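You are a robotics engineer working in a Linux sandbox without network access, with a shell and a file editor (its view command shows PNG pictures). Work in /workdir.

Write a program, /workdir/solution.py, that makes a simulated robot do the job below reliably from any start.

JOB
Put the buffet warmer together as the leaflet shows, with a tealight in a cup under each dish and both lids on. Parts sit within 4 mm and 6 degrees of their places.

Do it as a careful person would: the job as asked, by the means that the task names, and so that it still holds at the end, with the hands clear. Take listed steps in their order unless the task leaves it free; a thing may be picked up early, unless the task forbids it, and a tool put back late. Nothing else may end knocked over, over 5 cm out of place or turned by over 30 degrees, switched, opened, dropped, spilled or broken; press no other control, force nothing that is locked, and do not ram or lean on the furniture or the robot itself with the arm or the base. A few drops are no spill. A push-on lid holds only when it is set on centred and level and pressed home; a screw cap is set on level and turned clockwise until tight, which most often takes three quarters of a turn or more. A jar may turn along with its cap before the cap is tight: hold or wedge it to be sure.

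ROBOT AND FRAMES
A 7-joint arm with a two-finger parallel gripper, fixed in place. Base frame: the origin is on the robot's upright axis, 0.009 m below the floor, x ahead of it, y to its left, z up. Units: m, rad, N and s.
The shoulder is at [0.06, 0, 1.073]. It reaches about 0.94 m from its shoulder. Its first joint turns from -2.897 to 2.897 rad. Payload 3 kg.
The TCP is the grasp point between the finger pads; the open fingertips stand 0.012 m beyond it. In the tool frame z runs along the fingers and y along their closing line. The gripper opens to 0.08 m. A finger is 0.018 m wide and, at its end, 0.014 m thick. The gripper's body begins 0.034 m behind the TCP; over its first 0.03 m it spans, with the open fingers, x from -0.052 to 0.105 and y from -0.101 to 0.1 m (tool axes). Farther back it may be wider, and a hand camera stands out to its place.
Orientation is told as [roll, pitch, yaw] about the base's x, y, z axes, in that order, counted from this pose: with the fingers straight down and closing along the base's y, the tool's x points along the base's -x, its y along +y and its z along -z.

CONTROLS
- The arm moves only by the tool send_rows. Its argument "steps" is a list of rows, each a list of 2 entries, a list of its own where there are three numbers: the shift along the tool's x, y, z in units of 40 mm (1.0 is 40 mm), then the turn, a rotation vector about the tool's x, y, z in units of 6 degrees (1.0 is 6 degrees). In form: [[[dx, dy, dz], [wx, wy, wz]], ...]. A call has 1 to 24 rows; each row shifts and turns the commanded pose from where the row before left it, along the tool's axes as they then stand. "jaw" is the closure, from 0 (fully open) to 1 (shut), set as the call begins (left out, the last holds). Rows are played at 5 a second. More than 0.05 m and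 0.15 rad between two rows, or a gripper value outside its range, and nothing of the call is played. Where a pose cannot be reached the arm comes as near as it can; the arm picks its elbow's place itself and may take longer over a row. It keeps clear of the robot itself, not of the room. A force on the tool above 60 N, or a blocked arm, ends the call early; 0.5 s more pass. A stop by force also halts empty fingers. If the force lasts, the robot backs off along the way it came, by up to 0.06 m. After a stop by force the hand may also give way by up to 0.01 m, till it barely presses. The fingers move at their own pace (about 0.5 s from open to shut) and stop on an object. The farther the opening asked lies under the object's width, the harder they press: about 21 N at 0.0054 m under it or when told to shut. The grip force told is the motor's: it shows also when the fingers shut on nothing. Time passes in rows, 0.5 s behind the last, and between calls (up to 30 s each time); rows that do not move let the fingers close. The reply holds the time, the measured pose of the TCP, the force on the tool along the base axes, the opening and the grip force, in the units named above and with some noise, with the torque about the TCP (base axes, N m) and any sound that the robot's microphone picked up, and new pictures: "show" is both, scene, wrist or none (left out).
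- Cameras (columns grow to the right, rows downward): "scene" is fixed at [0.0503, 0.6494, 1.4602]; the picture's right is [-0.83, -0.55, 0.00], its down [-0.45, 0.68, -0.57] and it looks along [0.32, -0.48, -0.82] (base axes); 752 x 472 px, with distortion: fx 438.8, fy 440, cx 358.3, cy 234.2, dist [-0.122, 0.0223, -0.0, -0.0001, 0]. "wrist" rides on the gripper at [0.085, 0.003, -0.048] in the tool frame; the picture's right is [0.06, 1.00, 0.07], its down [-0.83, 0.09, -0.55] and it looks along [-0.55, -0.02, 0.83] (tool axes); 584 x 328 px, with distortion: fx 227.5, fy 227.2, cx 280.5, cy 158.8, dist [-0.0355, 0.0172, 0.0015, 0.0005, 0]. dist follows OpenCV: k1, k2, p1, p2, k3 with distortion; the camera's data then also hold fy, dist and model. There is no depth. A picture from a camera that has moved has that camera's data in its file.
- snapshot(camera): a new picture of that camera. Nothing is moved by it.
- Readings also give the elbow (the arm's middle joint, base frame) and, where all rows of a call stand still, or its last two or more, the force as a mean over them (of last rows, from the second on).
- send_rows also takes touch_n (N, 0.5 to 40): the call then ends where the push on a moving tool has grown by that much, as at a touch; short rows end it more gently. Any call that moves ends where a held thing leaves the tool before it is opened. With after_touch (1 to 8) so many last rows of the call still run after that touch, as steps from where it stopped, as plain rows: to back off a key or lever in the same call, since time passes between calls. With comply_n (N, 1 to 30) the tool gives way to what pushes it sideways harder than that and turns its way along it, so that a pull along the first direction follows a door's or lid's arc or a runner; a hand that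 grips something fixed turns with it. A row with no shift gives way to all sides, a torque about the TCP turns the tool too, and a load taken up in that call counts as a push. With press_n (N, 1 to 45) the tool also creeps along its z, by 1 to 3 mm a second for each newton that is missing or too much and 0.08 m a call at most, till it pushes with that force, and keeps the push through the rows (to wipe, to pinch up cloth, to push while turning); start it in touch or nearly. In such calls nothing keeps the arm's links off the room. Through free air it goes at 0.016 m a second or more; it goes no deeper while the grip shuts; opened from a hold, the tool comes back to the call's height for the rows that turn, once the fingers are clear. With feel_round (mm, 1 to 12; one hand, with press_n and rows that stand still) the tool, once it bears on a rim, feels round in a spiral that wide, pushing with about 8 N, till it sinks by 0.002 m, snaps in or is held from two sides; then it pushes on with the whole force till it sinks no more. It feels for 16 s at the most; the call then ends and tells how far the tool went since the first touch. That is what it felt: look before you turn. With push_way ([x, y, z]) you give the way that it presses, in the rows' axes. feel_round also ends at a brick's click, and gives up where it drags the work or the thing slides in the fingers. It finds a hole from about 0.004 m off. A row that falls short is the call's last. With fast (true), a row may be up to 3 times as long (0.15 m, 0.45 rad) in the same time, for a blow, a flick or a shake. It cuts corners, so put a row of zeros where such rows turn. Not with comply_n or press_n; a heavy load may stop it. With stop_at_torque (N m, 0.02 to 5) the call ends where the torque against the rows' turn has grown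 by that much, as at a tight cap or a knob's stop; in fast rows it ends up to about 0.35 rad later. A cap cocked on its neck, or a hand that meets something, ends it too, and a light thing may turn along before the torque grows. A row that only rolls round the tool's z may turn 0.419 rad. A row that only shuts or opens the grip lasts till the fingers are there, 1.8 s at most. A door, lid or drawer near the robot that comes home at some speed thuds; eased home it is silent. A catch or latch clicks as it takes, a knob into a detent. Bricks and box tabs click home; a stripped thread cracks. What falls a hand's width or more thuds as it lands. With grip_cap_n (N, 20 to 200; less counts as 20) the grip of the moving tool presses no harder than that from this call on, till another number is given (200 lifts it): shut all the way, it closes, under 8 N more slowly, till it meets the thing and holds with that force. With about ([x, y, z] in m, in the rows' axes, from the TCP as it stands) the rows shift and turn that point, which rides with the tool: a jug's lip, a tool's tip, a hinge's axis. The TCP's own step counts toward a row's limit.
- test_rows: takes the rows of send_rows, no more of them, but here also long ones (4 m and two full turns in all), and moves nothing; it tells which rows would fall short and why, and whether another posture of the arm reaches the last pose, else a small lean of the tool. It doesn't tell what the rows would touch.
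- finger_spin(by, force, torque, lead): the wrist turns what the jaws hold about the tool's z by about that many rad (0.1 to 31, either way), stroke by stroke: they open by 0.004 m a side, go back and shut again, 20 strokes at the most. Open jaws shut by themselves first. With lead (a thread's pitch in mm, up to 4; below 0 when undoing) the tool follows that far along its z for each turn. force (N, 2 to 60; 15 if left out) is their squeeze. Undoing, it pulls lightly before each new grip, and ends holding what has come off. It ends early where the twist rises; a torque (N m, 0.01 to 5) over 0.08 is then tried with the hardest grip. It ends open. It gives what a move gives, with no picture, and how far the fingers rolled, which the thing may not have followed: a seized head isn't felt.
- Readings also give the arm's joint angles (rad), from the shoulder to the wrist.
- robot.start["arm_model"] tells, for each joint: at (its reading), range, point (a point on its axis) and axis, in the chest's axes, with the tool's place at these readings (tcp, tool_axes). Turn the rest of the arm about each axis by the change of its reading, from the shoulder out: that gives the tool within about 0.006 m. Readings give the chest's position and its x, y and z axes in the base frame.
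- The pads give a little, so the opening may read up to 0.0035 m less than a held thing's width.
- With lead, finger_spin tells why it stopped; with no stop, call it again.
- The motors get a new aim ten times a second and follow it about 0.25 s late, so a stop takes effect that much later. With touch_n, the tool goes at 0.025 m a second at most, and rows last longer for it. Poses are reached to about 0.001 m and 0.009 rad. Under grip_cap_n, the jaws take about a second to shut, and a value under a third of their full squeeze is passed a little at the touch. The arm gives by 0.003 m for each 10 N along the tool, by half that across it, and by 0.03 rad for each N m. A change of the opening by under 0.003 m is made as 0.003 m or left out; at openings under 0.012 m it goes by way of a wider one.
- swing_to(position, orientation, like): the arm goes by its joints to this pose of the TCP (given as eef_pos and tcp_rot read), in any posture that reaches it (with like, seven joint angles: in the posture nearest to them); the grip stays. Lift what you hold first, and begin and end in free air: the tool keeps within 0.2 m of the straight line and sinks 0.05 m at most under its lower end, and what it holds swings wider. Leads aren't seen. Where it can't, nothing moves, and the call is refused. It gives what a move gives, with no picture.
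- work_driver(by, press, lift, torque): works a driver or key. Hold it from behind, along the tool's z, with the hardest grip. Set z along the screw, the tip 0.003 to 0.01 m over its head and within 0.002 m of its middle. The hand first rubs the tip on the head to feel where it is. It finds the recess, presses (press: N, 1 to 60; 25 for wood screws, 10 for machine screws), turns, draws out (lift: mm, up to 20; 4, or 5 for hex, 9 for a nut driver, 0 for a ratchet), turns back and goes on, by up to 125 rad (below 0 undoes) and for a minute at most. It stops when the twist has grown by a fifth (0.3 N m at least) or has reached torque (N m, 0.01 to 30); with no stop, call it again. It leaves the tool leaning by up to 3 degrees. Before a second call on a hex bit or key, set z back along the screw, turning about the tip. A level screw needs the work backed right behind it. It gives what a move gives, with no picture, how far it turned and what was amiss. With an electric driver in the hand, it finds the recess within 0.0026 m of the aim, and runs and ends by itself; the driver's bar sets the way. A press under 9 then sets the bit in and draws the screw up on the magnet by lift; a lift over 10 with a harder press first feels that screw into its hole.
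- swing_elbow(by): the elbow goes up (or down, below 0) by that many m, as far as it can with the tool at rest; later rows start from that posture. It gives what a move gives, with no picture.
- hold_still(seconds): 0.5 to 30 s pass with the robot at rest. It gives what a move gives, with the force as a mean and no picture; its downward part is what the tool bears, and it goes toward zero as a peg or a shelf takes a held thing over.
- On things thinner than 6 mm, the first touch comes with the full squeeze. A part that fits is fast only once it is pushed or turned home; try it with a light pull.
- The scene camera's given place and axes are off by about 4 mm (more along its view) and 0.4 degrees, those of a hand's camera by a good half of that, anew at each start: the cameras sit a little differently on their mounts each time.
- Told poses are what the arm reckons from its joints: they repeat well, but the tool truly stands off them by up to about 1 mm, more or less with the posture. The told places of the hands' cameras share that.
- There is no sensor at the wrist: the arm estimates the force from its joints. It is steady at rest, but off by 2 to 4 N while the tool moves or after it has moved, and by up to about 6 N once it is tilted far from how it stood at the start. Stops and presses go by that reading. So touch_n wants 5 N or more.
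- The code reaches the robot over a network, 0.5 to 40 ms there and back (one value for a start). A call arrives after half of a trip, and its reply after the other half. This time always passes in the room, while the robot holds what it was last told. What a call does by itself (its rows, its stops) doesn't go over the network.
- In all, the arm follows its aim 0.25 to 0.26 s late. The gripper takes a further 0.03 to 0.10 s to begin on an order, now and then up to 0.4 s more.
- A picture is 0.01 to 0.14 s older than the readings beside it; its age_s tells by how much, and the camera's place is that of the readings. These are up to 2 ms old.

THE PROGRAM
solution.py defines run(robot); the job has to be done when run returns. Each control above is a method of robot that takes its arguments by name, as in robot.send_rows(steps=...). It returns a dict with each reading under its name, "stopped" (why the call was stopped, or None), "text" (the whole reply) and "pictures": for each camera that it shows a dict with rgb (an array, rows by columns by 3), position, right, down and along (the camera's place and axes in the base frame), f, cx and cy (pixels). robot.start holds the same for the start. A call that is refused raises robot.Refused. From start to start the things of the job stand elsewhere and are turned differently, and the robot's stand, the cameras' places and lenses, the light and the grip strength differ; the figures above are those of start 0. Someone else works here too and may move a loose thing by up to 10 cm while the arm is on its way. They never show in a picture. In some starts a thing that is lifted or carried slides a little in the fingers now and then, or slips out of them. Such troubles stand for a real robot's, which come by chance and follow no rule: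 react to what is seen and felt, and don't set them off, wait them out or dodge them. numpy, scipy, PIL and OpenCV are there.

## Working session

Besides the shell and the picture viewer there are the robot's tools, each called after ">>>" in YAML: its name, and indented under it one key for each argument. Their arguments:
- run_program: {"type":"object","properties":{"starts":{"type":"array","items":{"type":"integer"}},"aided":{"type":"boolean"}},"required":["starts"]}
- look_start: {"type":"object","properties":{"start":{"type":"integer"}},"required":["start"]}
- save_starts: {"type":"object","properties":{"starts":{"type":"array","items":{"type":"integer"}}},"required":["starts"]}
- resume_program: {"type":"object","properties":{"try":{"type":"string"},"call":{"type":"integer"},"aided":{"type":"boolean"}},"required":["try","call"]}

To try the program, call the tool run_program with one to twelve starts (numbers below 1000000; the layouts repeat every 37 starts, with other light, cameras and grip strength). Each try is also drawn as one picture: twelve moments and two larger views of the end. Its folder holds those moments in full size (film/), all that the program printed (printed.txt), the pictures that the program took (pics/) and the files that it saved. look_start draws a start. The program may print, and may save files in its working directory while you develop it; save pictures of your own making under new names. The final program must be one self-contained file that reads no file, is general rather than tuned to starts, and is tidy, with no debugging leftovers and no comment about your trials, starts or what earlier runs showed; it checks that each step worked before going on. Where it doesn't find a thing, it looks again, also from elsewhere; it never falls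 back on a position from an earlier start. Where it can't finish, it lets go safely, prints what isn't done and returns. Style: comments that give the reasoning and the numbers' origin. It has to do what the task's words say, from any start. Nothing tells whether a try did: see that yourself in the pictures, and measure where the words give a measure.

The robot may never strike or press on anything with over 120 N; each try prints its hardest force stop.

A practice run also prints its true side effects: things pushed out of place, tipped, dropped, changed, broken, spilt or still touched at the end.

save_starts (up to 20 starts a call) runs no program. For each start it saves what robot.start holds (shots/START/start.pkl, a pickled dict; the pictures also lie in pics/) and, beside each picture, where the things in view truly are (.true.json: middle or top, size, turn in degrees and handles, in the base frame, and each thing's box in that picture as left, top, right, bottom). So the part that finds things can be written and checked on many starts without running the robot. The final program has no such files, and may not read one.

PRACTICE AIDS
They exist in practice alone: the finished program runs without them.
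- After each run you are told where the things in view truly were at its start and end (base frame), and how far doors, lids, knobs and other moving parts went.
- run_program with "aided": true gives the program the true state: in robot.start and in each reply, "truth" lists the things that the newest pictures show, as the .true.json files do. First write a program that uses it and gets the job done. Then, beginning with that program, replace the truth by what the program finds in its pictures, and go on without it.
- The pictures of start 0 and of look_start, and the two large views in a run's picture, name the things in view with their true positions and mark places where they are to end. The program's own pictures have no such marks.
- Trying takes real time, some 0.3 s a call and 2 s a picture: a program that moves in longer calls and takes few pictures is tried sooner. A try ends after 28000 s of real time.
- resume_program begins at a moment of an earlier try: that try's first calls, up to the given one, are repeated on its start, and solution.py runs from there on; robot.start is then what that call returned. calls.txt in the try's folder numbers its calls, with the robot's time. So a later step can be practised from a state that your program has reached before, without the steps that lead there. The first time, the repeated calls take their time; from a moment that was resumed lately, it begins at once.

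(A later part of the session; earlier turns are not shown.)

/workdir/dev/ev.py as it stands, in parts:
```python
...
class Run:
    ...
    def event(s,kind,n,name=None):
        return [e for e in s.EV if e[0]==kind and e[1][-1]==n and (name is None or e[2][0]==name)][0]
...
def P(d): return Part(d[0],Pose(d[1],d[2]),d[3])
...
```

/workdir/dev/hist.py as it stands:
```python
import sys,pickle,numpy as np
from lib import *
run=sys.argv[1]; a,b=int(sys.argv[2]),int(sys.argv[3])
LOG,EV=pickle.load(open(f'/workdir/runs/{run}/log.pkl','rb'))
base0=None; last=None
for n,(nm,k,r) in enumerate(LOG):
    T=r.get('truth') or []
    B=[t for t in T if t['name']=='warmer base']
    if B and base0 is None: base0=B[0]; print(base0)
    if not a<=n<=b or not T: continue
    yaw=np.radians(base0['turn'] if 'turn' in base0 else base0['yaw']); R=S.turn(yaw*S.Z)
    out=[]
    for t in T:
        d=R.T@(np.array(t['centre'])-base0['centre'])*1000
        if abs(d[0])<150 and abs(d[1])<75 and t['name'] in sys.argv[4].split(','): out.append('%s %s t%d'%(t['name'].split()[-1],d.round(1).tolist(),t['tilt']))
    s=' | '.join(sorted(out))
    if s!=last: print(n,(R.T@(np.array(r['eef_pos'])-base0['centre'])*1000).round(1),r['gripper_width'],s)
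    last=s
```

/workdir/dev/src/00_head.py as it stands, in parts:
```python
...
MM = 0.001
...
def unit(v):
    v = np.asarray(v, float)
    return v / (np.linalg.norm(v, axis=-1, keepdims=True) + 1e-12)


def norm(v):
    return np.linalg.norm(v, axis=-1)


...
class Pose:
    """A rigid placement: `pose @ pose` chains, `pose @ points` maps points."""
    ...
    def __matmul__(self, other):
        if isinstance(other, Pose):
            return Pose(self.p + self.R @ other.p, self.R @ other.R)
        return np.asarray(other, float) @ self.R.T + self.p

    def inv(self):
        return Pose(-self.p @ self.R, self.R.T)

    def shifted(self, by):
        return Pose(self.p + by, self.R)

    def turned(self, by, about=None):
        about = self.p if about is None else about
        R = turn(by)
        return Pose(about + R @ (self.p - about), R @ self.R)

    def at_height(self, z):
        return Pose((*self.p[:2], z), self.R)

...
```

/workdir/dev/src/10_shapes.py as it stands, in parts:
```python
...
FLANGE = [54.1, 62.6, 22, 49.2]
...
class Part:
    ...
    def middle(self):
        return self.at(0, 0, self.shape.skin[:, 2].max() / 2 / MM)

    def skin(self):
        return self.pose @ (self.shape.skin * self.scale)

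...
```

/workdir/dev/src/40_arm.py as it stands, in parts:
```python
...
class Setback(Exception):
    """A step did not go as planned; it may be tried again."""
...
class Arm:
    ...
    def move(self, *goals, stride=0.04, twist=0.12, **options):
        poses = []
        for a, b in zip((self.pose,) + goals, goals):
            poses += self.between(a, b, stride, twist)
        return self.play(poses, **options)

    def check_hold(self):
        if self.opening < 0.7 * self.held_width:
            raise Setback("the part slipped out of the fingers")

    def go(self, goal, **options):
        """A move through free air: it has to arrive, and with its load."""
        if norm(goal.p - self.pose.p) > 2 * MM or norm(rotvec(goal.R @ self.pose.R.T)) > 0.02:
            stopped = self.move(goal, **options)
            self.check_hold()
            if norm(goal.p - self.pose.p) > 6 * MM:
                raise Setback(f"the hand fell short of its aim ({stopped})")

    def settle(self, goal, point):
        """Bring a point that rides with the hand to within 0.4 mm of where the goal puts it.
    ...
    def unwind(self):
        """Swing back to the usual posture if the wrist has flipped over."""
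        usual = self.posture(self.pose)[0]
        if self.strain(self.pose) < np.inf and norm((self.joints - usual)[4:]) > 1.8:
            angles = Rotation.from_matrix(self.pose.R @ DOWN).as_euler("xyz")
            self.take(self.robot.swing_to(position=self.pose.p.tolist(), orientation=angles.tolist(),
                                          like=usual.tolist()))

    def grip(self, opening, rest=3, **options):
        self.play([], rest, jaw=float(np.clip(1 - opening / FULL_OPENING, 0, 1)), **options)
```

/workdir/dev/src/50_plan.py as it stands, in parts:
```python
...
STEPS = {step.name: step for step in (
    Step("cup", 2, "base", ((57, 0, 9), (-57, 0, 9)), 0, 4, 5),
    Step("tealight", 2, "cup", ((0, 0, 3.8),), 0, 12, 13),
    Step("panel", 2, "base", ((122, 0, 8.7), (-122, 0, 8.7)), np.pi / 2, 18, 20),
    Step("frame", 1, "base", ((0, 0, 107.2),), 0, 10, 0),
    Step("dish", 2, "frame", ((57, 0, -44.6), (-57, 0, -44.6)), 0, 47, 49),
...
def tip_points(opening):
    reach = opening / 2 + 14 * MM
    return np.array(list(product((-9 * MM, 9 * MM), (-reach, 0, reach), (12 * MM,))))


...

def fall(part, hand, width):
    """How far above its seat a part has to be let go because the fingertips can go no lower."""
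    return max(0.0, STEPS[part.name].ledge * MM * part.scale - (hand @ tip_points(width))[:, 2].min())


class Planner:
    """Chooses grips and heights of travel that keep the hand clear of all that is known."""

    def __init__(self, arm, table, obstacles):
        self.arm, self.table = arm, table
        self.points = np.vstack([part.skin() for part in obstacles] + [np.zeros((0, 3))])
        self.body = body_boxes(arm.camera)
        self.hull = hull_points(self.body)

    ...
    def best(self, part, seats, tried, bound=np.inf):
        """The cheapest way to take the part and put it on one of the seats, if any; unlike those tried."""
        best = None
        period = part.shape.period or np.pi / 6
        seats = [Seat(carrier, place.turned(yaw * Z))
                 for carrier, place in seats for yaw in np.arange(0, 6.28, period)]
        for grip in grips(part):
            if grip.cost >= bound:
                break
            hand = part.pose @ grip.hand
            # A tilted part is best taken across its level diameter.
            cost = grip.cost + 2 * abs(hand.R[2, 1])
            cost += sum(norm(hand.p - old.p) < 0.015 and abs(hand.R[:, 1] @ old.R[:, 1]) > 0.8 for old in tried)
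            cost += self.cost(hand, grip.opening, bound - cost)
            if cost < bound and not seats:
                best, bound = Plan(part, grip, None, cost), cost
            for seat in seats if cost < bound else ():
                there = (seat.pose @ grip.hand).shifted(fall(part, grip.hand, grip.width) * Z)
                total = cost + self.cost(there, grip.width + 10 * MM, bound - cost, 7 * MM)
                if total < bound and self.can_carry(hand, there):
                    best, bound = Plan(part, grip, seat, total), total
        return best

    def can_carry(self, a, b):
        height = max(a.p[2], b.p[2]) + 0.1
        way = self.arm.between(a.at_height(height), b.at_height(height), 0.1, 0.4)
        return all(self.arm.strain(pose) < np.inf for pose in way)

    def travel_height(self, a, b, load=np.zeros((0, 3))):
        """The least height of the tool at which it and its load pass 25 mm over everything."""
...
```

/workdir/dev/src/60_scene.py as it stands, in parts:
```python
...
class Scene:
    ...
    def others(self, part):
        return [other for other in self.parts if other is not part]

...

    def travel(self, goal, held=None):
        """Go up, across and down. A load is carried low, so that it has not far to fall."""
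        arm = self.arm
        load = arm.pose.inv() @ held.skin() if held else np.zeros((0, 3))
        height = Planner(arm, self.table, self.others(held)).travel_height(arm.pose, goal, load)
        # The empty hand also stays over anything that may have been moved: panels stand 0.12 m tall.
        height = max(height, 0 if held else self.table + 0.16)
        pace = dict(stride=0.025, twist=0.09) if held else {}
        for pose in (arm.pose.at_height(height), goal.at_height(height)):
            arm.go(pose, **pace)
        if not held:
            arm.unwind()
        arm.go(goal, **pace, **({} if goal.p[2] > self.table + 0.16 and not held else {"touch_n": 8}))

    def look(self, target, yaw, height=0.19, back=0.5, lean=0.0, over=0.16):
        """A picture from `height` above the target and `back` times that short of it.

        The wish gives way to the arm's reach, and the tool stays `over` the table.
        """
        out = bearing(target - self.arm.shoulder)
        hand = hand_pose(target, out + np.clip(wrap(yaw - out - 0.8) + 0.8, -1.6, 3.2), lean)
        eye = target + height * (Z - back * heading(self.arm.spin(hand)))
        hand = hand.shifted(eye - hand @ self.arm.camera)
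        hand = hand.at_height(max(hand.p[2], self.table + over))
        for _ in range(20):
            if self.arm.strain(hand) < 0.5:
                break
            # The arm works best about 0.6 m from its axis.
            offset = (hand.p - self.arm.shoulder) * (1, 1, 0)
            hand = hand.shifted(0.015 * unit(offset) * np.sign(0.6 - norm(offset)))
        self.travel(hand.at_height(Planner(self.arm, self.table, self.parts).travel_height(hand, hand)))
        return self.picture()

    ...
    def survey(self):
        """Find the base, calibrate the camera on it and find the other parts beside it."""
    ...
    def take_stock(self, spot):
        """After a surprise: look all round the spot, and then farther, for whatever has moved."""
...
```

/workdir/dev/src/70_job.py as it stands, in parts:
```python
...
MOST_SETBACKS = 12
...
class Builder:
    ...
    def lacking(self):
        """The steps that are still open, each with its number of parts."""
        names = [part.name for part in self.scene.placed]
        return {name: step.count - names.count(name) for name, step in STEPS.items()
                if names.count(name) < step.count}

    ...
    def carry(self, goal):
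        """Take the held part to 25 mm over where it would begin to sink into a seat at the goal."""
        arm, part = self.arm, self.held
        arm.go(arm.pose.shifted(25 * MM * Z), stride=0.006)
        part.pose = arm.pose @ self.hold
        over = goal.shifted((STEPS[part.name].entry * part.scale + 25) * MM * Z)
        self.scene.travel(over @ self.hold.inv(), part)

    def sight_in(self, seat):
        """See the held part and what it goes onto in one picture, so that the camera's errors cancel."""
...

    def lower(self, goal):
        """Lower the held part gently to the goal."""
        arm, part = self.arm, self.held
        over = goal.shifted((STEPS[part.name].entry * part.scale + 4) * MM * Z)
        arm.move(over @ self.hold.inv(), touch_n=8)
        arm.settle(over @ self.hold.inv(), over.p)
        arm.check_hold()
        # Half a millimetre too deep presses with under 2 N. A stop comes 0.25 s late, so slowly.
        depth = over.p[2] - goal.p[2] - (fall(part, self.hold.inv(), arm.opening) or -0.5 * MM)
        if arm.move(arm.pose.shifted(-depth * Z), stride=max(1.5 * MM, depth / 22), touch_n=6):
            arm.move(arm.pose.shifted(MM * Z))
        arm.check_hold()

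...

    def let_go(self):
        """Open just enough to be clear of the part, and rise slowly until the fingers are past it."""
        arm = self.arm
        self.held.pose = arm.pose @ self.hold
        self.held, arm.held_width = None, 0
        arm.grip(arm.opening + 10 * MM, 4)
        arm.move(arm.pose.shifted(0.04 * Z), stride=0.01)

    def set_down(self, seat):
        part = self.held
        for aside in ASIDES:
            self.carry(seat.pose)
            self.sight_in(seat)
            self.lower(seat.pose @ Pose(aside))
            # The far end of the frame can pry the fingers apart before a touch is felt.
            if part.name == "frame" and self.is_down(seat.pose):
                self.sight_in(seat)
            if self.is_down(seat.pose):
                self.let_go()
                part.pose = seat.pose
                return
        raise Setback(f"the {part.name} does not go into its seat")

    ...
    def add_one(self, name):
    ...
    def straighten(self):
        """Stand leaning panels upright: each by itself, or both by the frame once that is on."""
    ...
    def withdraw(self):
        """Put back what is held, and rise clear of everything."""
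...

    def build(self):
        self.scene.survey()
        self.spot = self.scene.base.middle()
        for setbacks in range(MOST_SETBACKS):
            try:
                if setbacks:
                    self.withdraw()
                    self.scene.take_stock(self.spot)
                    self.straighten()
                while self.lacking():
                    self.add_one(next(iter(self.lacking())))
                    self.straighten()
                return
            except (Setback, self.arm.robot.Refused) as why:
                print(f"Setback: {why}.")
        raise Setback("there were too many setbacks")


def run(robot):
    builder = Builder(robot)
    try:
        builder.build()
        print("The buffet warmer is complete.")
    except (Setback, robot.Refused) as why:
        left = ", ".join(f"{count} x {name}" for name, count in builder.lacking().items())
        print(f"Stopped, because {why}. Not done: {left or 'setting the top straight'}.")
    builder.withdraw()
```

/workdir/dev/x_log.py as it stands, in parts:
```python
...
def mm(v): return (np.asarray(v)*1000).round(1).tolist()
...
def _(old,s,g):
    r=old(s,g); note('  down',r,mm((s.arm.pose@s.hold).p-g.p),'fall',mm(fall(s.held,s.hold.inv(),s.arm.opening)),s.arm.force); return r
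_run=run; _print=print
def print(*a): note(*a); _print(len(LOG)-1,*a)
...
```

```bash
cd /workdir/dev; awk '$1>=255 && $1<=505' ../runs/010_start9/notes.txt | cut -c1-170; python3 hist.py 010_start9 285 505 "top frame,small steel dish" | awk 'NR>1' | cut -c1-150 | awk '{k=$0; sub(/.*frame/,"",k); if (k!=last) print; last=k}'; python3 - <<'EOF'
from ev import *
R=Run('010_start0')
for n in range(7,13):
    nm,k,r=R.LOG[n]; print(n,len(k['steps']),r['eef_pos'],r['tcp_rot'],r['joint angles'])
print(R.LOG[12][2]['text'][:400])
EOF
```

```text
257   held 0.0029 59.0 [ 0.581  0.764 -0.005  1.571  0.052  0.806 -0.168]
268 track panel 2 0.93 [-0.1, -0.1, 0.3] err [0.1, 0.4, -0.5] tilt 1.7/0
273 track panel 2 0.96 [-0.1, 0.4, 0.1] err [-1.0, 0.7, -1.2] tilt 6.7/0
273 PICK panel cost 0.02 [0.0, 0.0, 85.5] lean [0. 0. 0.] q [ 0.92  0.8   0.    1.51 -0.    0.83  0.22]
277 track panel 1 0.78 [0.6, 0.3, 0.0] err [-0.7, 0.8, -2.6] tilt 14.9/0
285   held 0.0029 59.0 [ 0.911  0.803  0.016  1.511 -0.023  0.819  0.225]
296 track tealight 2 0.58 [-0.6, -1.6, 0.0] err [-1.3, -1.0, -1.3] tilt 31.8/0
296 track tealight 2 0.44 [0.0, 0.0, 0.0] err [0.4, 1.0, -0.2] tilt 15.5/0
296 track panel 2 0.94 [-0.3, 0.3, 2.2] err [-0.3, 0.2, -1.8] tilt 8.6/0
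301 track cup 2 0.61 [-1.1, -0.9, -0.0] err [-1.8, -0.8, -0.1] tilt 21.7/0
301 track tealight 2 0.15 [0.0, 0.0, 0.0] err [-2.1, 0.0, -2.1] tilt 36.7/0
301 track tealight 2 0.32 [0.0, 0.0, 0.0] err [-1.3, -0.2, -1.1] tilt 25.0/0
301 track panel 2 0.36 [0.0, 0.0, 0.0] err [-0.8, -0.4, -1.6] tilt 10.9/0
301 track panel 2 0.53 [0.0, 0.0, 0.0] err [-0.2, 0.1, -1.9] tilt 9.5/0
301 Setback: a tealight is not where it should be.
303 STOCK
312 track cup 4 0.33 [0.0, 0.0, 0.0] err [-2.0, -0.3, -0.3] tilt 23.2/0
312 track cup 4 0.34 [0.0, 0.0, 0.0] err [-0.2, 1.8, -0.2] tilt 23.0/0
312 track panel 4 0.24 [0.0, 0.0, 0.0] err [1.0, 0.1, -2.6] tilt 12.8/0
312 stock: missing []
319 track base 2 0.36 [0.0, 0.0, 0.0] err [-0.2, 0.7, -0.4] tilt 9.7/0
319 track cup 2 0.64 [0.1, -0.7, 1.3] err [-1.9, 2.0, 5.9] tilt 18.4/0
319 Setback: a base is not where it should be.
321 STOCK
330 track panel 4 0.78 [-2.9, 3.0, 0.3] err [-1.1, 2.0, -1.1] tilt 2.6/0
330 track panel 4 0.68 [2.9, -2.5, -0.4] err [0.9, -1.5, -1.1] tilt 2.6/0
330 track cup 4 0.66 [-0.8, -0.9, -5.4] err [-1.6, 1.3, 0.7] tilt 9.9/0
330 stock: missing []
337 track panel 2 0.77 [-2.8, 2.7, 0.4] err [-0.3, -0.3, -0.6] tilt 0.2/0
337 track cup 2 0.94 [0.7, -1.8, -0.3] err [-0.0, 0.1, 0.6] tilt 1.6/0
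337 track cup 2 0.92 [-0.2, 0.1, 0.1] err [-0.7, 0.0, 0.4] tilt 0.2/0
337   seat cup [0.2, -1.0, 0.2] tilt 0.2 yaw 40.0
344 track panel 2 0.93 [3.2, -3.4, 0.1] err [0.4, 0.5, -1.0] tilt 0.2/0
344 track tealight 2 0.97 [1.1, -0.2, -1.9] err [0.3, 0.4, -0.2] tilt 0.4/0
344 track cup 2 0.93 [0.0, -0.1, -0.0] err [-0.3, 0.1, -0.0] tilt 1.2/0
344   seat cup [0.5, -0.5, -0.3] tilt 1.2 yaw 40.7
351 track tealight 2 0.94 [0.1, 1.8, -1.6] err [-0.7, 2.2, -1.2] tilt 0.4/0
351 track tealight 2 0.97 [0.0, 0.0, -0.1] err [0.2, 0.6, 0.3] tilt 0.2/0
351   seat tealight [-0.5, 0.1, 0.6] tilt 0.2 yaw 19.9
358 track tealight 2 0.97 [0.2, -1.3, 1.5] err [-0.5, 0.8, 0.3] tilt 0.2/0
358 track tealight 2 0.97 [0.0, -0.0, 0.0] err [-0.5, 0.8, 0.3] tilt 0.2/0
358   seat tealight [0.1, -0.3, 0.3] tilt 0.2 yaw 17.6
365 track panel 2 0.94 [-0.0, 0.0, -0.0] err [0.1, 0.4, -0.5] tilt 0.1/0
365   seat panel [0.6, 0.0, 0.4] tilt 0.1 yaw -0.0
370 track panel 2 0.96 [-0.0, -0.0, 0.0] err [-0.5, -0.1, -0.8] tilt 0.1/0
370   seat panel [0.0, 0.2, 0.1] tilt 0.1 yaw 0.0
376 track frame 2 0.93 [-0.0, -0.0, 0.0] err [-0.5, -0.1, -0.7] tilt 0.0/0
376 PICK frame cost 0.03 [-131.6, 0.0, 17.8] lean [0. 0. 0.] q [ 0.53  0.54  0.    2.29  0.    0.32 -0.07]
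380 track frame 1 0.86 [0.2, -0.0, -0.0] err [-0.3, -0.1, -0.8] tilt 0.0/0
385   held 0.0078 58.9 [ 0.602  0.541 -0.061  2.286  0.101  0.316 -0.145]
389 track base 1 0.91 [0.3, -0.4, 0.0] err [0.0, 0.4, -0.1] tilt 0.3/0
389   in hand [0.2, 0.3, -0.5] [0.4 0.1 0. ] foot [0.2, 0.2, 0.5] 0.0078 err [-0.3, 0.2, -0.1] tilt 0.3/0 before err [-0.1, 0.1, 0.3] tilt 0.2/0
392   down True [-1.1, 0.4, 0.3] fall 0.0 [ 0.4  1.2 -3.3]
393 track base 1 0.93 [-0.6, -0.1, -0.0] err [-0.6, 0.3, -0.1] tilt 0.3/0
393   in hand [-0.1, 0.4, 0.7] [ 0.4 -0.2  0. ] foot [-0.2, 0.3, 1.5] 0.0078 err [-0.3, 1.3, -1.5] tilt 0.5/0 before err [-0.2, 0.8, 0.1] tilt 0.1/0
393   down True [-0.5, 0.9, -1.2] fall 0.0 [ 0.3  1.2 -3.4]
402 track frame 2 0.90 [0.0, 0.0, -0.0] err [-0.6, 0.3, -0.4] tilt 0.0/0
402   seat frame [0.8, 0.9, -0.1] tilt 0.0 yaw 0.0
408 track base 2 0.56 [-0.3, -0.1, -0.0] err [-0.7, 0.2, -0.1] tilt 0.3/0
408 track lid 2 0.67 [-0.6, -1.6, 1.9] err [111.7, -117.3, -6.2] tilt 3.9/0
408 track dish 2 0.95 [0.0, 0.0, 0.0] err [-0.7, -0.1, 0.0] tilt 0.0/0
408 PICK dish cost 0.00 [46.4, 0.0, 52.2] lean [0. 0. 0.] q [ 1.2   0.87  0.    1.47 -0.    0.8  -0.01]
412 track dish 1 0.17 [0.0, 0.0, 0.0] err [35.3, 2.9, 0.0] tilt 0.0/0
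412 Setback: the dish has been moved.
414 STOCK
423 track dish 4 0.29 [0.0, 0.0, 0.0] err [35.3, 2.9, 0.0] tilt 0.0/0
423 track lid 4 0.51 [0.0, 0.0, 0.0] err [111.7, -117.3, -6.2] tilt 3.9/0
423 stock: missing []
429 track base 2 0.57 [-0.0, 0.7, -0.0] err [-0.1, 1.1, -0.1] tilt 0.3/0
429 track dish 2 0.90 [0.0, -0.0, -0.0] err [0.2, 0.5, 0.1] tilt 0.2/0
429 PICK dish cost 0.00 [46.4, 0.0, 52.2] lean [0. 0. 0.] q [ 1.24  0.83  0.    1.55 -0.    0.76  0.03]
433 track dish 1 0.84 [-0.3, -0.0, -0.1] err [-0.0, 0.5, 0.1] tilt 0.2/0
436   held 0.0119 59.5 [ 1.211  0.827  0.04   1.552 -0.051  0.77   0.058]
441 track frame 1 0.77 [0.2, -0.8, -0.1] err [-0.4, 0.2, -0.4] tilt 0.1/0
441   in hand [-0.3, 0.9, -0.3] [ 1.3 -0.7 -0. ] foot [-1.0, -0.3, -1.3] 0.0119 err [0.5, 0.7, -0.8] tilt 1.4/1 before err [0.2, 0.0, -2.2] tilt 0.1/1
448   down True [-0.2, -1.1, 8.3] fall 7.3 [-0.1  0.3 -2.3]
457 track dish 2 0.90 [0.0, -0.0, -0.0] err [-0.3, 0.1, -0.1] tilt 0.1/0
457   seat dish [-0.6, 1.4, 0.3] tilt 0.1 yaw 0.0
463 track dish 2 0.94 [0.0, 0.0, -0.0] err [-0.2, 0.0, 0.2] tilt 0.1/0
463 PICK dish cost 0.15 [46.4, 0.0, 52.2] lean [0. 0. 0.] q [ 1.26  0.64  0.    1.92 -0.    0.59 -1.55]
467 track dish 1 0.82 [0.1, -0.3, -0.0] err [-0.1, -0.3, 0.2] tilt 0.1/0
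472   held 0.0119 59.1 [ 0.995  0.661  0.267  1.902 -0.283  0.621 -1.365]
478 track frame 1 0.79 [-0.2, -0.0, -0.1] err [-0.9, 0.2, -0.3] tilt 0.7/0
478   in hand [-0.5, -0.4, -0.6] [-0.6 -0.7  0. ] foot [-1.2, 0.1, -1.0] 0.0118 err [-0.0, 0.6, -0.5] tilt 0.8/1 before err [-0.8, 0.2, -1.6] tilt 0.1/1
481   down True [0.4, -1.1, 9.0] fall 8.5 [-1.9 -0.9  0. ]
490 track frame 2 0.92 [4.2, -4.4, 0.0] err [0.1, 0.1, -0.3] tilt 1.5/0
490 track dish 2 0.91 [4.0, -5.7, 0.4] err [-0.8, 0.4, -0.1] tilt 0.1/0
490 track dish 2 0.91 [-0.0, 0.0, -0.0] err [-0.8, 0.4, -0.1] tilt 0.1/0
490   seat dish [-1.2, 1.0, 0.4] tilt 0.1 yaw -0.2
496 track frame 2 0.86 [1.7, -0.4, -1.9] err [1.9, -0.3, -2.3] tilt 7.9/0
496 PICK frame cost 0.50 [131.6, 0.0, 17.8] lean [0. 0. 0.] q [0.93 0.75 0.   1.52 0.02 0.87 0.2 ]
500 track frame 1 0.23 [0.0, 0.0, 0.0] err [1.9, -0.3, -2.3] tilt 7.9/0
500 Setback: the frame has been moved.
502 STOCK
285 [-119.3    2.1   77.6] 0.0029 
388 [130.6  -0.8 143.7] 0.0078 frame [-0.8, 0.7, 139.0] t0
390 [132.4  -0.6 122.2] 0.0078 frame [0.7, 0.8, 118.0] t0
391 [131.3  -1.4 122.9] 0.0078 frame [0.0, 0.0, 118.0] t0
392 [130.5  -2.  109.2] 0.0078 frame [-0.7, -0.8, 105.0] t0
482 [ -9.4  -2.1 108.9] 0.0216 dish [-48.8, -1.3, 72.0] t0 | dish [60.4, -2.2, 72.0] t0 | frame [4.3, -1.1, 105.0] t0
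7 3 [0.6551, 0.4731, 0.9639] [-0.002, -0.249, -0.876] [0.791, 0.813, -0.099, 1.134, -0.19, 1.211, 1.667]
8 2 [0.6551, 0.4731, 0.9638] [-0.003, -0.249, -0.876] [0.791, 0.813, -0.099, 1.134, -0.19, 1.211, 1.667]
9 3 [0.6552, 0.4732, 1.022] [-0.002, -0.249, -0.876] [0.791, 0.782, -0.099, 1.042, -0.183, 1.333, 1.641]
10 14 [0.5759, 0.3236, 1.0215] [0.0, 0.0, 0.616] [0.419, 0.23, 0.15, 1.902, -0.04, 1.012, -0.028]
11 2 [0.576, 0.3237, 1.0214] [0.0, 0.0, 0.614] [0.419, 0.23, 0.15, 1.901, -0.04, 1.012, -0.026]
12 4 [0.6582, 0.3834, 1.0215] [-0.002, 0.33, 0.623] [0.527, 0.972, 0.126, 0.654, -0.113, 1.85, -0.021]
clock: 21.9
eef_pos: [0.6582, 0.3834, 1.0215]
tcp_rot: [-0.002, 0.33, 0.623]
contact_force: [0.4, 0.2, 0.8]
wrist_torque: [0.22, 0.04, 0.11]
gripper_width: 0.08
grasp_force: 0.0
joint angles: [0.527, 0.972, 0.126, 0.654, -0.113, 1.85, -0.021]
elbow: [0.3202, 0.163, 1.1831]
out of reach, approached as far as the arm can: row 3 (row 3: the arm is stretched; short by 0.006 m and 0.017 rad)
joints all
```

```bash
cd /workdir/dev; python3 - <<'EOF'
def sub(f,*pairs):
    s=open(f).read()
    for a,b in zip(pairs[::2],pairs[1::2]):
        assert s.count(a)==1,(f,a,s.count(a))
        s=s.replace(a,b)
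    open(f,'w').write(s)
open('sub.py','w').write('''def sub(f,*pairs):
    s=open(f).read()
    for a,b in zip(pairs[::2],pairs[1::2]):
        assert s.count(a)==1,(f,a,s.count(a))
        s=s.replace(a,b)
    open(f,'w').write(s)
def span(f,a,b,new):
    s=open(f).read(); i=s.index(a); j=s.index(b,i+1) if b else len(s)
    open(f,'w').write(s[:i]+new+s[j:])
''')
from sub import span
sub('src/00_head.py','''            return Pose(self.p + self.R @ other.p, self.R @ other.R)
''','''            R = self.R @ other.R
            # One Newton step toward a true rotation keeps rounding errors from building up.
            return Pose(self.p + self.R @ other.p, 1.5 * R - 0.5 * R @ R.T @ R)
''')
sub('src/40_arm.py','''            if norm(goal.p - self.pose.p) > 6 * MM:
                raise Setback(f"the hand fell short of its aim ({stopped})")''','''            # At full stretch the arm may fall a little short without having met anything.
            if norm(goal.p - self.pose.p) > (6 * MM if stopped else 20 * MM):
                raise Setback(f"the hand fell short of its aim ({stopped or 'out of reach'})")''')
sub('src/50_plan.py','''        height = max(a.p[2], b.p[2])
        for pose in''','''        height = self.table
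        for pose in''','''(seat.pose @ grip.hand).shifted(fall(part, grip.hand, grip.width) * Z)''','''seat.pose @ release(part, grip.hand, grip.width) @ grip.hand''')
span('src/50_plan.py','def fall(','class Planner','''def release(part, hand, width):
    """Where, counted from its seat, a part has to be let go because the fingertips can go no lower."""
    fall = max(0.0, STEPS[part.name].ledge * MM * part.scale - (hand @ tip_points(width))[:, 2].min())
    if part.name != "dish":
        return Pose(fall * Z)
    # Swinging out of the pinch, a dish would jolt the frame sideways; so its far rim rests first.
    out = unit(hand.p * (1, 1, 0)).round()
    near_rim, far_rim = ((side * out * FLANGE[:3] + FLANGE[3] * Z) * MM * part.scale for side in (1, -1))
    return Pose().turned(np.cross(out, Z) * fall / norm(near_rim - far_rim), far_rim)


''')
span('src/60_scene.py','    def travel(','    def look(','''    def travel(self, goal, held=None):
        """Go up, across and down. A load is carried low, so that it has not far to fall."""
        arm = self.arm
        load = arm.pose.inv() @ held.skin() if held else np.zeros((0, 3))
        height = Planner(arm, self.table, self.others(held)).travel_height(arm.pose, goal, load)
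        # The empty hand also stays over anything that may have been moved: panels stand 0.12 m tall.
        height = max(height, 0 if held else self.table + 0.16)
        pace = dict(stride=0.025, twist=0.09) if held else {}
        for pose in (arm.pose, goal):
            arm.go(pose.at_height(max(height, pose.p[2])), **pace)
        if not held:
            arm.unwind()
        if goal.p[2] < height:
            arm.go(goal, touch_n=8)

''')
sub('src/60_scene.py','''        self.travel(hand.at_height(Planner(self.arm, self.table, self.parts).travel_height(hand, hand)))
''','''        clear = Planner(self.arm, self.table, self.parts).travel_height(hand, hand)
        self.travel(hand.at_height(max(hand.p[2], clear)))
''')
span('src/70_job.py','    def lower(','    def let_go(','''    def aim(self, seat):
        return seat.pose @ release(self.held, self.hold.inv(), self.arm.opening)

    def lower(self, goal):
        """Lower the held part gently toward the goal, until it is there or touches something."""
        arm, part = self.arm, self.held
        depth = (STEPS[part.name].entry * part.scale + 4) * MM
        over = goal.shifted(depth * Z)
        arm.move(over @ self.hold.inv(), touch_n=8)
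        arm.settle(over @ self.hold.inv(), over.p)
        arm.check_hold()
        # Half a millimetre too deep presses with under 2 N. A stop comes 0.25 s late, so slowly.
        down = goal.p - (arm.pose @ self.hold).p - 0.5 * MM * Z
        if arm.move(arm.pose.shifted(down), stride=max(1.5 * MM, depth / 22), touch_n=6):
            arm.move(arm.pose.shifted(MM * Z))
        arm.check_hold()

    def is_down(self, goal):
        """A part that has caught on an edge is 4 mm and more too high."""
        return (self.arm.pose @ self.hold).p[2] - goal.p[2] < 3.2 * MM

''')
sub('src/70_job.py','''            self.carry(seat.pose)
            self.sight_in(seat)
            self.lower(seat.pose @ Pose(aside))''','''            self.carry(self.aim(seat))
            self.sight_in(seat)
            self.lower(self.aim(seat) @ Pose(aside))''','''and self.is_down(seat.pose):''','''and self.is_down(self.aim(seat)):''','''            if self.is_down(seat.pose):''','''            if self.is_down(self.aim(seat)):''')
span('src/70_job.py','    def build(','def run(','''    def build(self):
        for _ in range(MOST_SETBACKS):
            try:
                if self.spot is None:
                    self.scene.survey()
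                    self.spot = self.scene.base.middle()
                else:
                    self.withdraw()
                    self.scene.take_stock(self.spot)
                self.straighten()
                while self.lacking():
                    self.add_one(next(iter(self.lacking())))
                    self.straighten()
                return
            except (Setback, self.arm.robot.Refused) as why:
                print(f"Setback: {why}.")
        raise Setback("there were too many setbacks")


''')
sub('x_log.py',""",'fall',mm(fall(s.held,s.hold.inv(),s.arm.opening))""","")
EOF
./build.sh x_log.py
```

```text
1570 ../solution.py
```

>>> run_program:
  starts: [9,0]
  aided: true

```text
start 9: the program ran to its end; ended at 1087 s after 491 calls; force stops 0; side effects: none; picture: runs/011_start9/film.png
truly, at the start (base frame, m): warmer base middle [0.567, 0.477, 0.75], turned -49.0 degrees; top frame middle [0.435, 0.37, 0.752], turned 124.0 degrees; side panel middle [0.724, 0.281, 0.798], turned 133.0 degrees; burner cup middle [0.577, 0.235, 0.752], turned 41.0 degrees; tealight middle [0.682, 0.085, 0.749], turned 30.0 degrees; small steel dish middle [0.236, 0.55, 0.769], turned 71.0 degrees; small steel lid middle [0.145, 0.682, 0.761], turned -171.0 degrees; side panel middle [0.748, 0.314, 0.798], turned 133.0 degrees; burner cup middle [0.661, 0.16, 0.752], turned 144.0 degrees; tealight middle [0.634, 0.267, 0.756], turned 79.0 degrees; small steel dish middle [0.364, 0.65, 0.769], turned -21.0 degrees; small steel lid middle [0.267, 0.769, 0.761], turned 103.0 degrees; serving board middle [0.274, 0.66, 0.741], turned -57.0 degrees
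truly, at the end (base frame, m): warmer base middle [0.567, 0.477, 0.75], turned -49.0 degrees; top frame middle [0.435, 0.37, 0.752], turned 124.0 degrees; side panel middle [0.734, 0.302, 0.793], turned 133.0 degrees; burner cup middle [0.603, 0.435, 0.753], turned 34.0 degrees; tealight middle [0.532, 0.519, 0.761], turned 81.0 degrees; small steel dish middle [0.236, 0.55, 0.769], turned 71.0 degrees; small steel lid middle [0.145, 0.682, 0.761], turned -171.0 degrees; side panel middle [0.751, 0.316, 0.797], turned 133.0 degrees; burner cup middle [0.532, 0.519, 0.753], turned -145.0 degrees; tealight middle [0.602, 0.435, 0.761], turned 86.0 degrees; small steel dish middle [0.364, 0.65, 0.769], turned -21.0 degrees; small steel lid middle [0.267, 0.769, 0.761], turned 103.0 degrees; buffet warmer leaflet middle [0.838, 0.563, 0.87], turned -61.0 degrees; slotted board middle [0.677, 0.248, 0.749], turned -47.0 degrees; serving board middle [0.274, 0.66, 0.741], turned -57.0 degrees
27 Setback: the cup has been moved.
189 Setback: the part slipped out of the fingers.
223 Setback: the panel cannot be made out.
251 Setback: no panel is in sight and within reach.
280 Setback: no panel is in sight and within reach.
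309 Setback: no panel is in sight and within reach.
338 Setback: no panel is in sight and within reach.
367 Setback: no panel is in sight and within reach.
402 Setback: the panel cannot be made out.
430 Setback: no panel is in sight and within reach.
459 Setback: no panel is in sight and within reach.
488 Setback: no panel is in sight and within reach.
488 Stopped, because there were too many setbacks. Not done: 2 x panel, 1 x frame, 2 x dish, 2 x lid.
491 c 0,-0,z17 1,1,z17|t 1,1,z25 -1,-1,z25|p 124,11,z58t26 124,33,z62t5|f -6,-170,z15|d -217,-202,z33 -209,-40,z33|l -376,-184,z25 -362,-35,z25

start 0: the program ran to its end; ended at 873 s after 517 calls; force stops 0; side effects: none; picture: runs/011_start0/film.png
truly, at the start (base frame, m): warmer base middle [0.691, 0.434, 0.763], turned -55.0 degrees; top frame middle [0.548, 0.332, 0.764], turned -49.0 degrees; side panel middle [0.82, 0.205, 0.811], turned 123.0 degrees; burner cup middle [0.689, 0.145, 0.765], turned -16.0 degrees; tealight middle [0.762, 0.184, 0.769], turned -140.0 degrees; small steel dish middle [0.407, 0.769, 0.782], turned 46.0 degrees; small steel lid middle [0.326, 0.633, 0.773], turned 140.0 degrees; side panel middle [0.835, 0.227, 0.811], turned 122.0 degrees; burner cup middle [0.727, 0.095, 0.765], turned -95.0 degrees; tealight middle [0.809, 0.119, 0.769], turned 62.0 degrees; small steel dish middle [0.513, 0.647, 0.782], turned -108.0 degrees; small steel lid middle [0.424, 0.534, 0.773], turned -12.0 degrees
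truly, at the end (base frame, m): warmer base middle [0.691, 0.435, 0.763], turned -55.0 degrees; top frame middle [0.691, 0.435, 0.87], turned -55.0 degrees; side panel middle [0.76, 0.335, 0.812], turned -145.0 degrees; burner cup middle [0.659, 0.482, 0.766], turned 26.0 degrees; small steel dish middle [0.722, 0.388, 0.837], turned -55.0 degrees; small steel lid middle [0.659, 0.481, 0.872], turned 125.0 degrees; side panel middle [0.622, 0.534, 0.812], turned -145.0 degrees; burner cup middle [0.724, 0.388, 0.766], turned -62.0 degrees; small steel dish middle [0.659, 0.481, 0.837], turned -55.0 degrees; small steel lid middle [0.722, 0.388, 0.872], turned -55.0 degrees; slotted board middle [0.78, 0.178, 0.761], turned -57.0 degrees; buffet warmer leaflet middle [0.937, 0.584, 0.882], turned -50.0 degrees
188 Setback: the hand met something on its way to the panel.
514 The buffet warmer is complete.
517 c -0,1,z17 1,0,z17|t 1,0,z25 1,1,z25|p 0,-1,z63 0,0,z63|f 0,0,z122|d -0,-2,z89 1,0,z89|l 1,0,z124 -0,-2,z124
```

```bash
cd /workdir/dev; awk '$1>=165 && $1<=255' ../runs/011_start9/notes.txt | cut -c1-170; python3 - <<'EOF'
from ev import *
R=Run('011_start9')
for n in range(184,192):
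    nm,k,r=R.LOG[n]; print(n,len(k['steps']),r['clock'],r['eef_pos'],r['gripper_width'],r['grasp_force'],[(t['centre'],t['tilt']) for t in r.get('truth') or [] if t['name']=='side panel'])
print(R.LOG[189][2]['text'])
EOF
grep -n "" ../runs/011_start0/notes.txt | awk -F: '{print $2}' | awk '$1>=175 && $1<=225' | cut -c1-170
```

```text
170 track tealight 2 0.97 [0.1, -0.1, 0.1] err [-0.3, 0.4, 1.2] tilt 0.2/0
170   seat tealight [0.5, -0.2, 0.3] tilt 0.2 yaw -25.7
176 track panel 2 0.74 [0.0, 0.0, -0.0] err [-0.1, 0.3, 0.0] tilt 0.1/0
176 PICK panel cost 0.09 [0.0, 0.0, 85.5] lean [0. 0. 0.] q [ 0.4   0.83  0.    1.46 -0.    0.86  1.22]
180 track panel 1 0.56 [0.4, -0.0, 0.0] err [0.2, 0.3, 0.0] tilt 0.1/0
188   held 0.0029 58.5 [ 0.775  0.904 -0.49   1.435  0.483  0.923  0.967]
189 Setback: the part slipped out of the fingers.
191 STOCK
199 track panel 4 0.21 [0.0, 0.0, 0.0] err [-9.8, -20.9, 29.7] tilt 0.0/26
217 stock: missing ['panel']
223 track panel 2 0.52 [0.0, 0.0, 0.0] err [-0.1, 1.3, 0.8] tilt 3.9/5
223 track panel 2 0.52 [0.0, 0.0, 0.0] err [-0.1, 1.3, 0.8] tilt 3.9/5
223 Setback: the panel cannot be made out.
225 STOCK
233 track panel 4 0.53 [0.0, 0.0, 0.0] err [-0.1, 1.3, 0.8] tilt 3.9/5
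251 stock: missing ['panel']
251 Setback: no panel is in sight and within reach.
253 STOCK
184 2 323.3 [0.7248, 0.2808, 0.8672] 0.0169 0.1 [([0.724, 0.281, 0.798], 0), ([0.748, 0.314, 0.798], 0)]
185 2 324.2 [0.7244, 0.2823, 0.8686] 0.0169 0.0 [([0.724, 0.281, 0.798], 0), ([0.748, 0.314, 0.798], 0)]
186 2 325.1 [0.7238, 0.2811, 0.867] 0.0169 0.1 [([0.724, 0.281, 0.798], 0), ([0.748, 0.314, 0.798], 0)]
187 13 328.2 [0.7243, 0.2814, 0.8308] 0.0169 0.0 [([0.724, 0.281, 0.798], 0), ([0.748, 0.314, 0.798], 0)]
188 6 330.1 [0.7243, 0.2814, 0.8309] 0.0029 58.5 [([0.725, 0.281, 0.798], 0), ([0.748, 0.314, 0.798], 0)]
189 6 331.9 [0.7242, 0.2811, 0.8556] 0.002 59.2 [([0.724, 0.281, 0.805], 0), ([0.748, 0.314, 0.798], 0)]
190 9 334.2 [0.7235, 0.281, 0.9675] 0.002 58.8 [([0.724, 0.281, 0.917], 0), ([0.748, 0.314, 0.798], 0)]
191 3 335.7 [0.7236, 0.281, 0.9676] 0.0799 0.1 [([0.734, 0.302, 0.793], 26), ([0.751, 0.316, 0.797], 5)]
clock: 331.9
eef_pos: [0.7242, 0.2811, 0.8556]
tcp_rot: [0.0, 0.002, -0.817]
contact_force: [-0.5, -0.4, -2.5]
wrist_torque: [-0.1, -0.16, -0.1]
gripper_width: 0.002
grasp_force: 59.2
joint angles: [0.784, 0.862, -0.503, 1.443, 0.466, 0.956, 0.976]
elbow: [0.291, 0.1739, 1.224]
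joints allow a turn about the tool's z of: [1.222, -5.236]
chest position: [-0.0001, 0.0002, 1.073]
chest axes: [[1.0, 0.0, 0.0], [0.0, 1.0, 0.0], [0.0, 0.0, 1.0]]
177 track panel 2 0.72 [0.0, 0.0, -0.0] err [0.1, -0.5, 0.9] tilt 0.2/0
177 PICK panel cost 1.76 [0.0, 0.0, 93.3] lean [0. 0. 0.] q [ 0.26  1.08  0.    0.94 -0.    1.13  1.26]
181 track panel 1 0.63 [0.3, -0.6, 0.0] err [0.4, -1.1, 0.9] tilt 0.2/0
188    send_rows stopped in row 8
188 Setback
190 STOCK
216 stock
222 track panel 2 0.77 [-0.1, -0.0, 0.0] err [-0.4, 0.1, 1.4] tilt 1.0/0
222 PICK panel cost 3.04 [-9.9, 0.0, 99.2] lean [ -0. -15.   0.] q [ 0.33  1.19  0.    0.73 -0.28  1.18  1.44]
```

View /workdir/runs/011_start9/film.png

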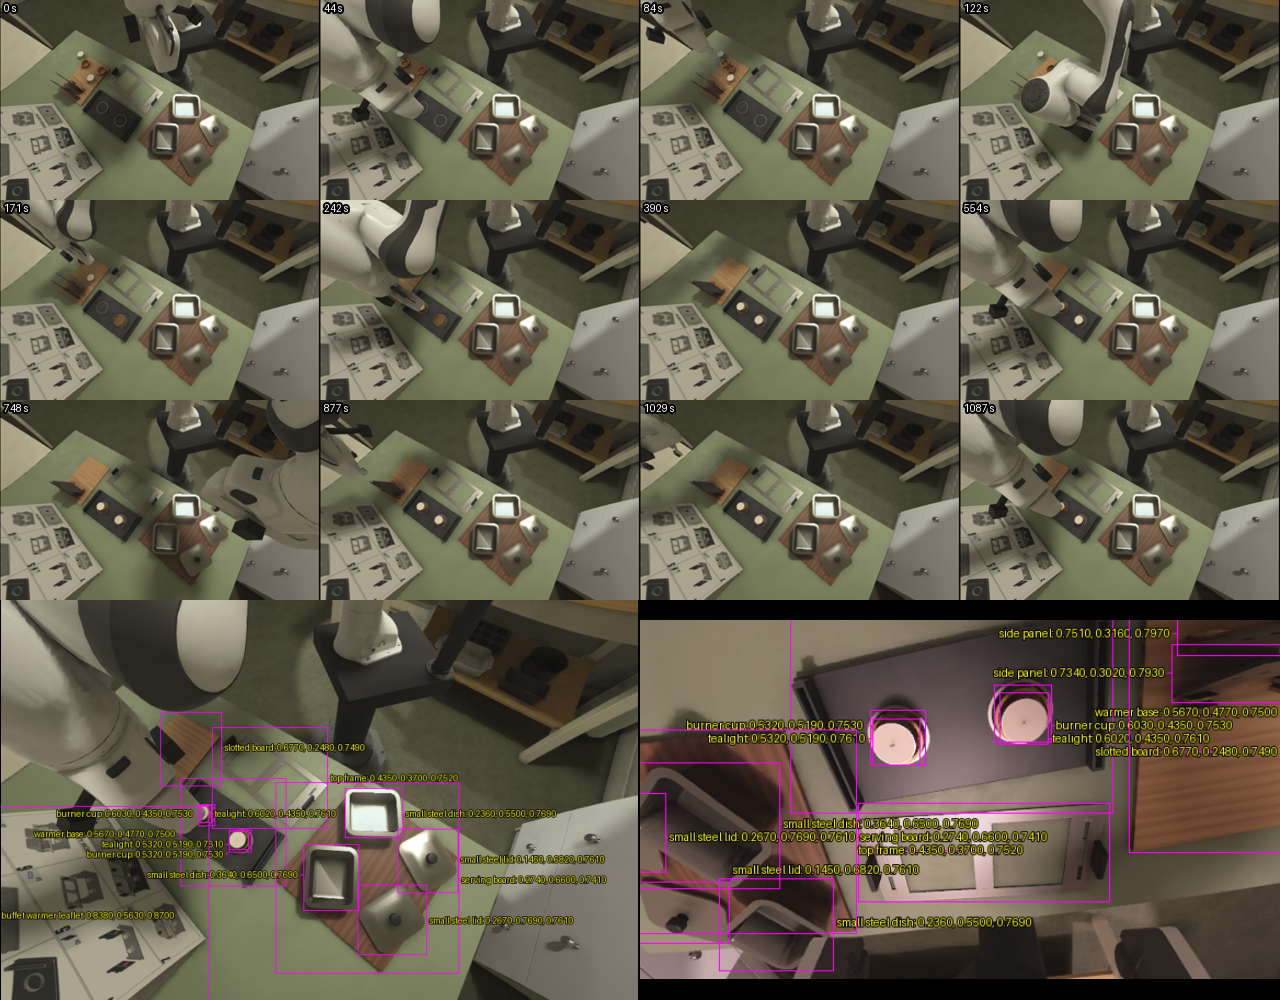

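```bash
cd /workdir/dev; awk '$1>=177 && $1<=245' ../runs/011_start0/notes.txt | cut -c1-170; python3 - <<'EOF'
from ev import *
R=Run('011_start0')
e=R.event('track',181,'panel'); p=P(e[3]); o=[P(d) for d in e[4] if d[0]=='panel'][0]
print('other in p frame',(p.pose.inv()@o.pose.p)*1000,np.degrees(o.pose.yaw-p.pose.yaw),p.scale)
for n in range(186,190):
    nm,k,r=R.LOG[n]; print(n,len(k['steps']),(p.pose.inv()@r['eef_pos'])*1000,(o.pose.inv()@r['eef_pos'])*1000,r['gripper_width'],r['contact_force'],[(t['centre'],t['tilt']) for t in r.get('truth') or [] if t['name']=='side panel'])
print(R.LOG[188][2]['stopped'])
EOF
python3 ev.py 011_start0:track:177:panel 011_start0:track:181:panel 011_start9:track:180:panel
```

```text
177 track panel 2 0.72 [0.0, 0.0, -0.0] err [0.1, -0.5, 0.9] tilt 0.2/0
177 PICK panel cost 1.76 [0.0, 0.0, 93.3] lean [0. 0. 0.] q [ 0.26  1.08  0.    0.94 -0.    1.13  1.26]
181 track panel 1 0.63 [0.3, -0.6, 0.0] err [0.4, -1.1, 0.9] tilt 0.2/0
188    send_rows stopped in row 8: the force on the tool changed by as much as was aske [0.8212, 0.2049, 0.8665] [-0.1, -0.8, 2.8] 0.0164
188 Setback: the hand met something on its way to the panel.
190 STOCK
216 stock: missing []
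222 track panel 2 0.77 [-0.1, -0.0, 0.0] err [-0.4, 0.1, 1.4] tilt 1.0/0
222 PICK panel cost 3.04 [-9.9, 0.0, 99.2] lean [ -0. -15.   0.] q [ 0.33  1.19  0.    0.73 -0.28  1.18  1.44]
226 track panel 1 0.75 [0.7, -0.6, -0.0] err [0.2, -0.5, 1.4] tilt 1.0/0
229   held 0.0024 20.9 [ 0.449  1.225 -0.298  0.707  0.026  1.189  1.349]
234 track base 1 0.94 [-0.2, -0.1, -0.0] err [0.3, -0.4, 0.7] tilt 0.1/0
234   in hand [0.8, 0.7, 1.1] [-0.2  1.1 -0. ] foot [2.6, 1.0, 0.4] 0.0024 err [-0.7, -0.2, -0.1] tilt 1.2/0 before err [0.9, -0.1, 1.0] tilt 0.1/0
236   down True [-0.4, -0.3, -0.1] [ 1.2 -1.1  4.6]
245 track panel 2 0.91 [0.0, -0.0, -0.0] err [0.1, -0.8, 0.5] tilt 0.4/0
245   seat panel [-0.2, 0.2, -0.6] tilt 0.4 yaw 0.1
other in p frame [ 11.4239 -24.9359   0.0596] -1.0389858577868378 0.9917460104738081
186 2 [ -0.3632   0.7649 125.005 ] [-11.8096  25.7086 124.9417] 0.0164 [-0.1, -1.0, 0.5] [([0.82, 0.205, 0.811], 0), ([0.835, 0.227, 0.811], 0)]
187 2 [  0.0115  -0.3139 124.5094] [-11.4171  24.6358 124.4466] 0.0164 [-0.1, -1.2, 0.0] [([0.82, 0.205, 0.811], 0), ([0.835, 0.227, 0.811], 0)]
188 12 [  0.2027  -1.055  108.312 ] [-11.2697  23.8691 108.25  ] 0.0164 [-0.1, -0.8, 2.8] [([0.82, 0.205, 0.811], 0), ([0.835, 0.227, 0.811], 0)]
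189 9 [ -0.5286  -0.435  222.3091] [-11.6095  24.6816 222.2477] 0.0164 [0.5, -0.8, -0.1] [([0.82, 0.205, 0.811], 0), ([0.835, 0.227, 0.811], 0)]
stopped in row 8: the force on the tool changed by as much as was asked; the commanded pose now lies on the row's line, as far along as the tool got
```

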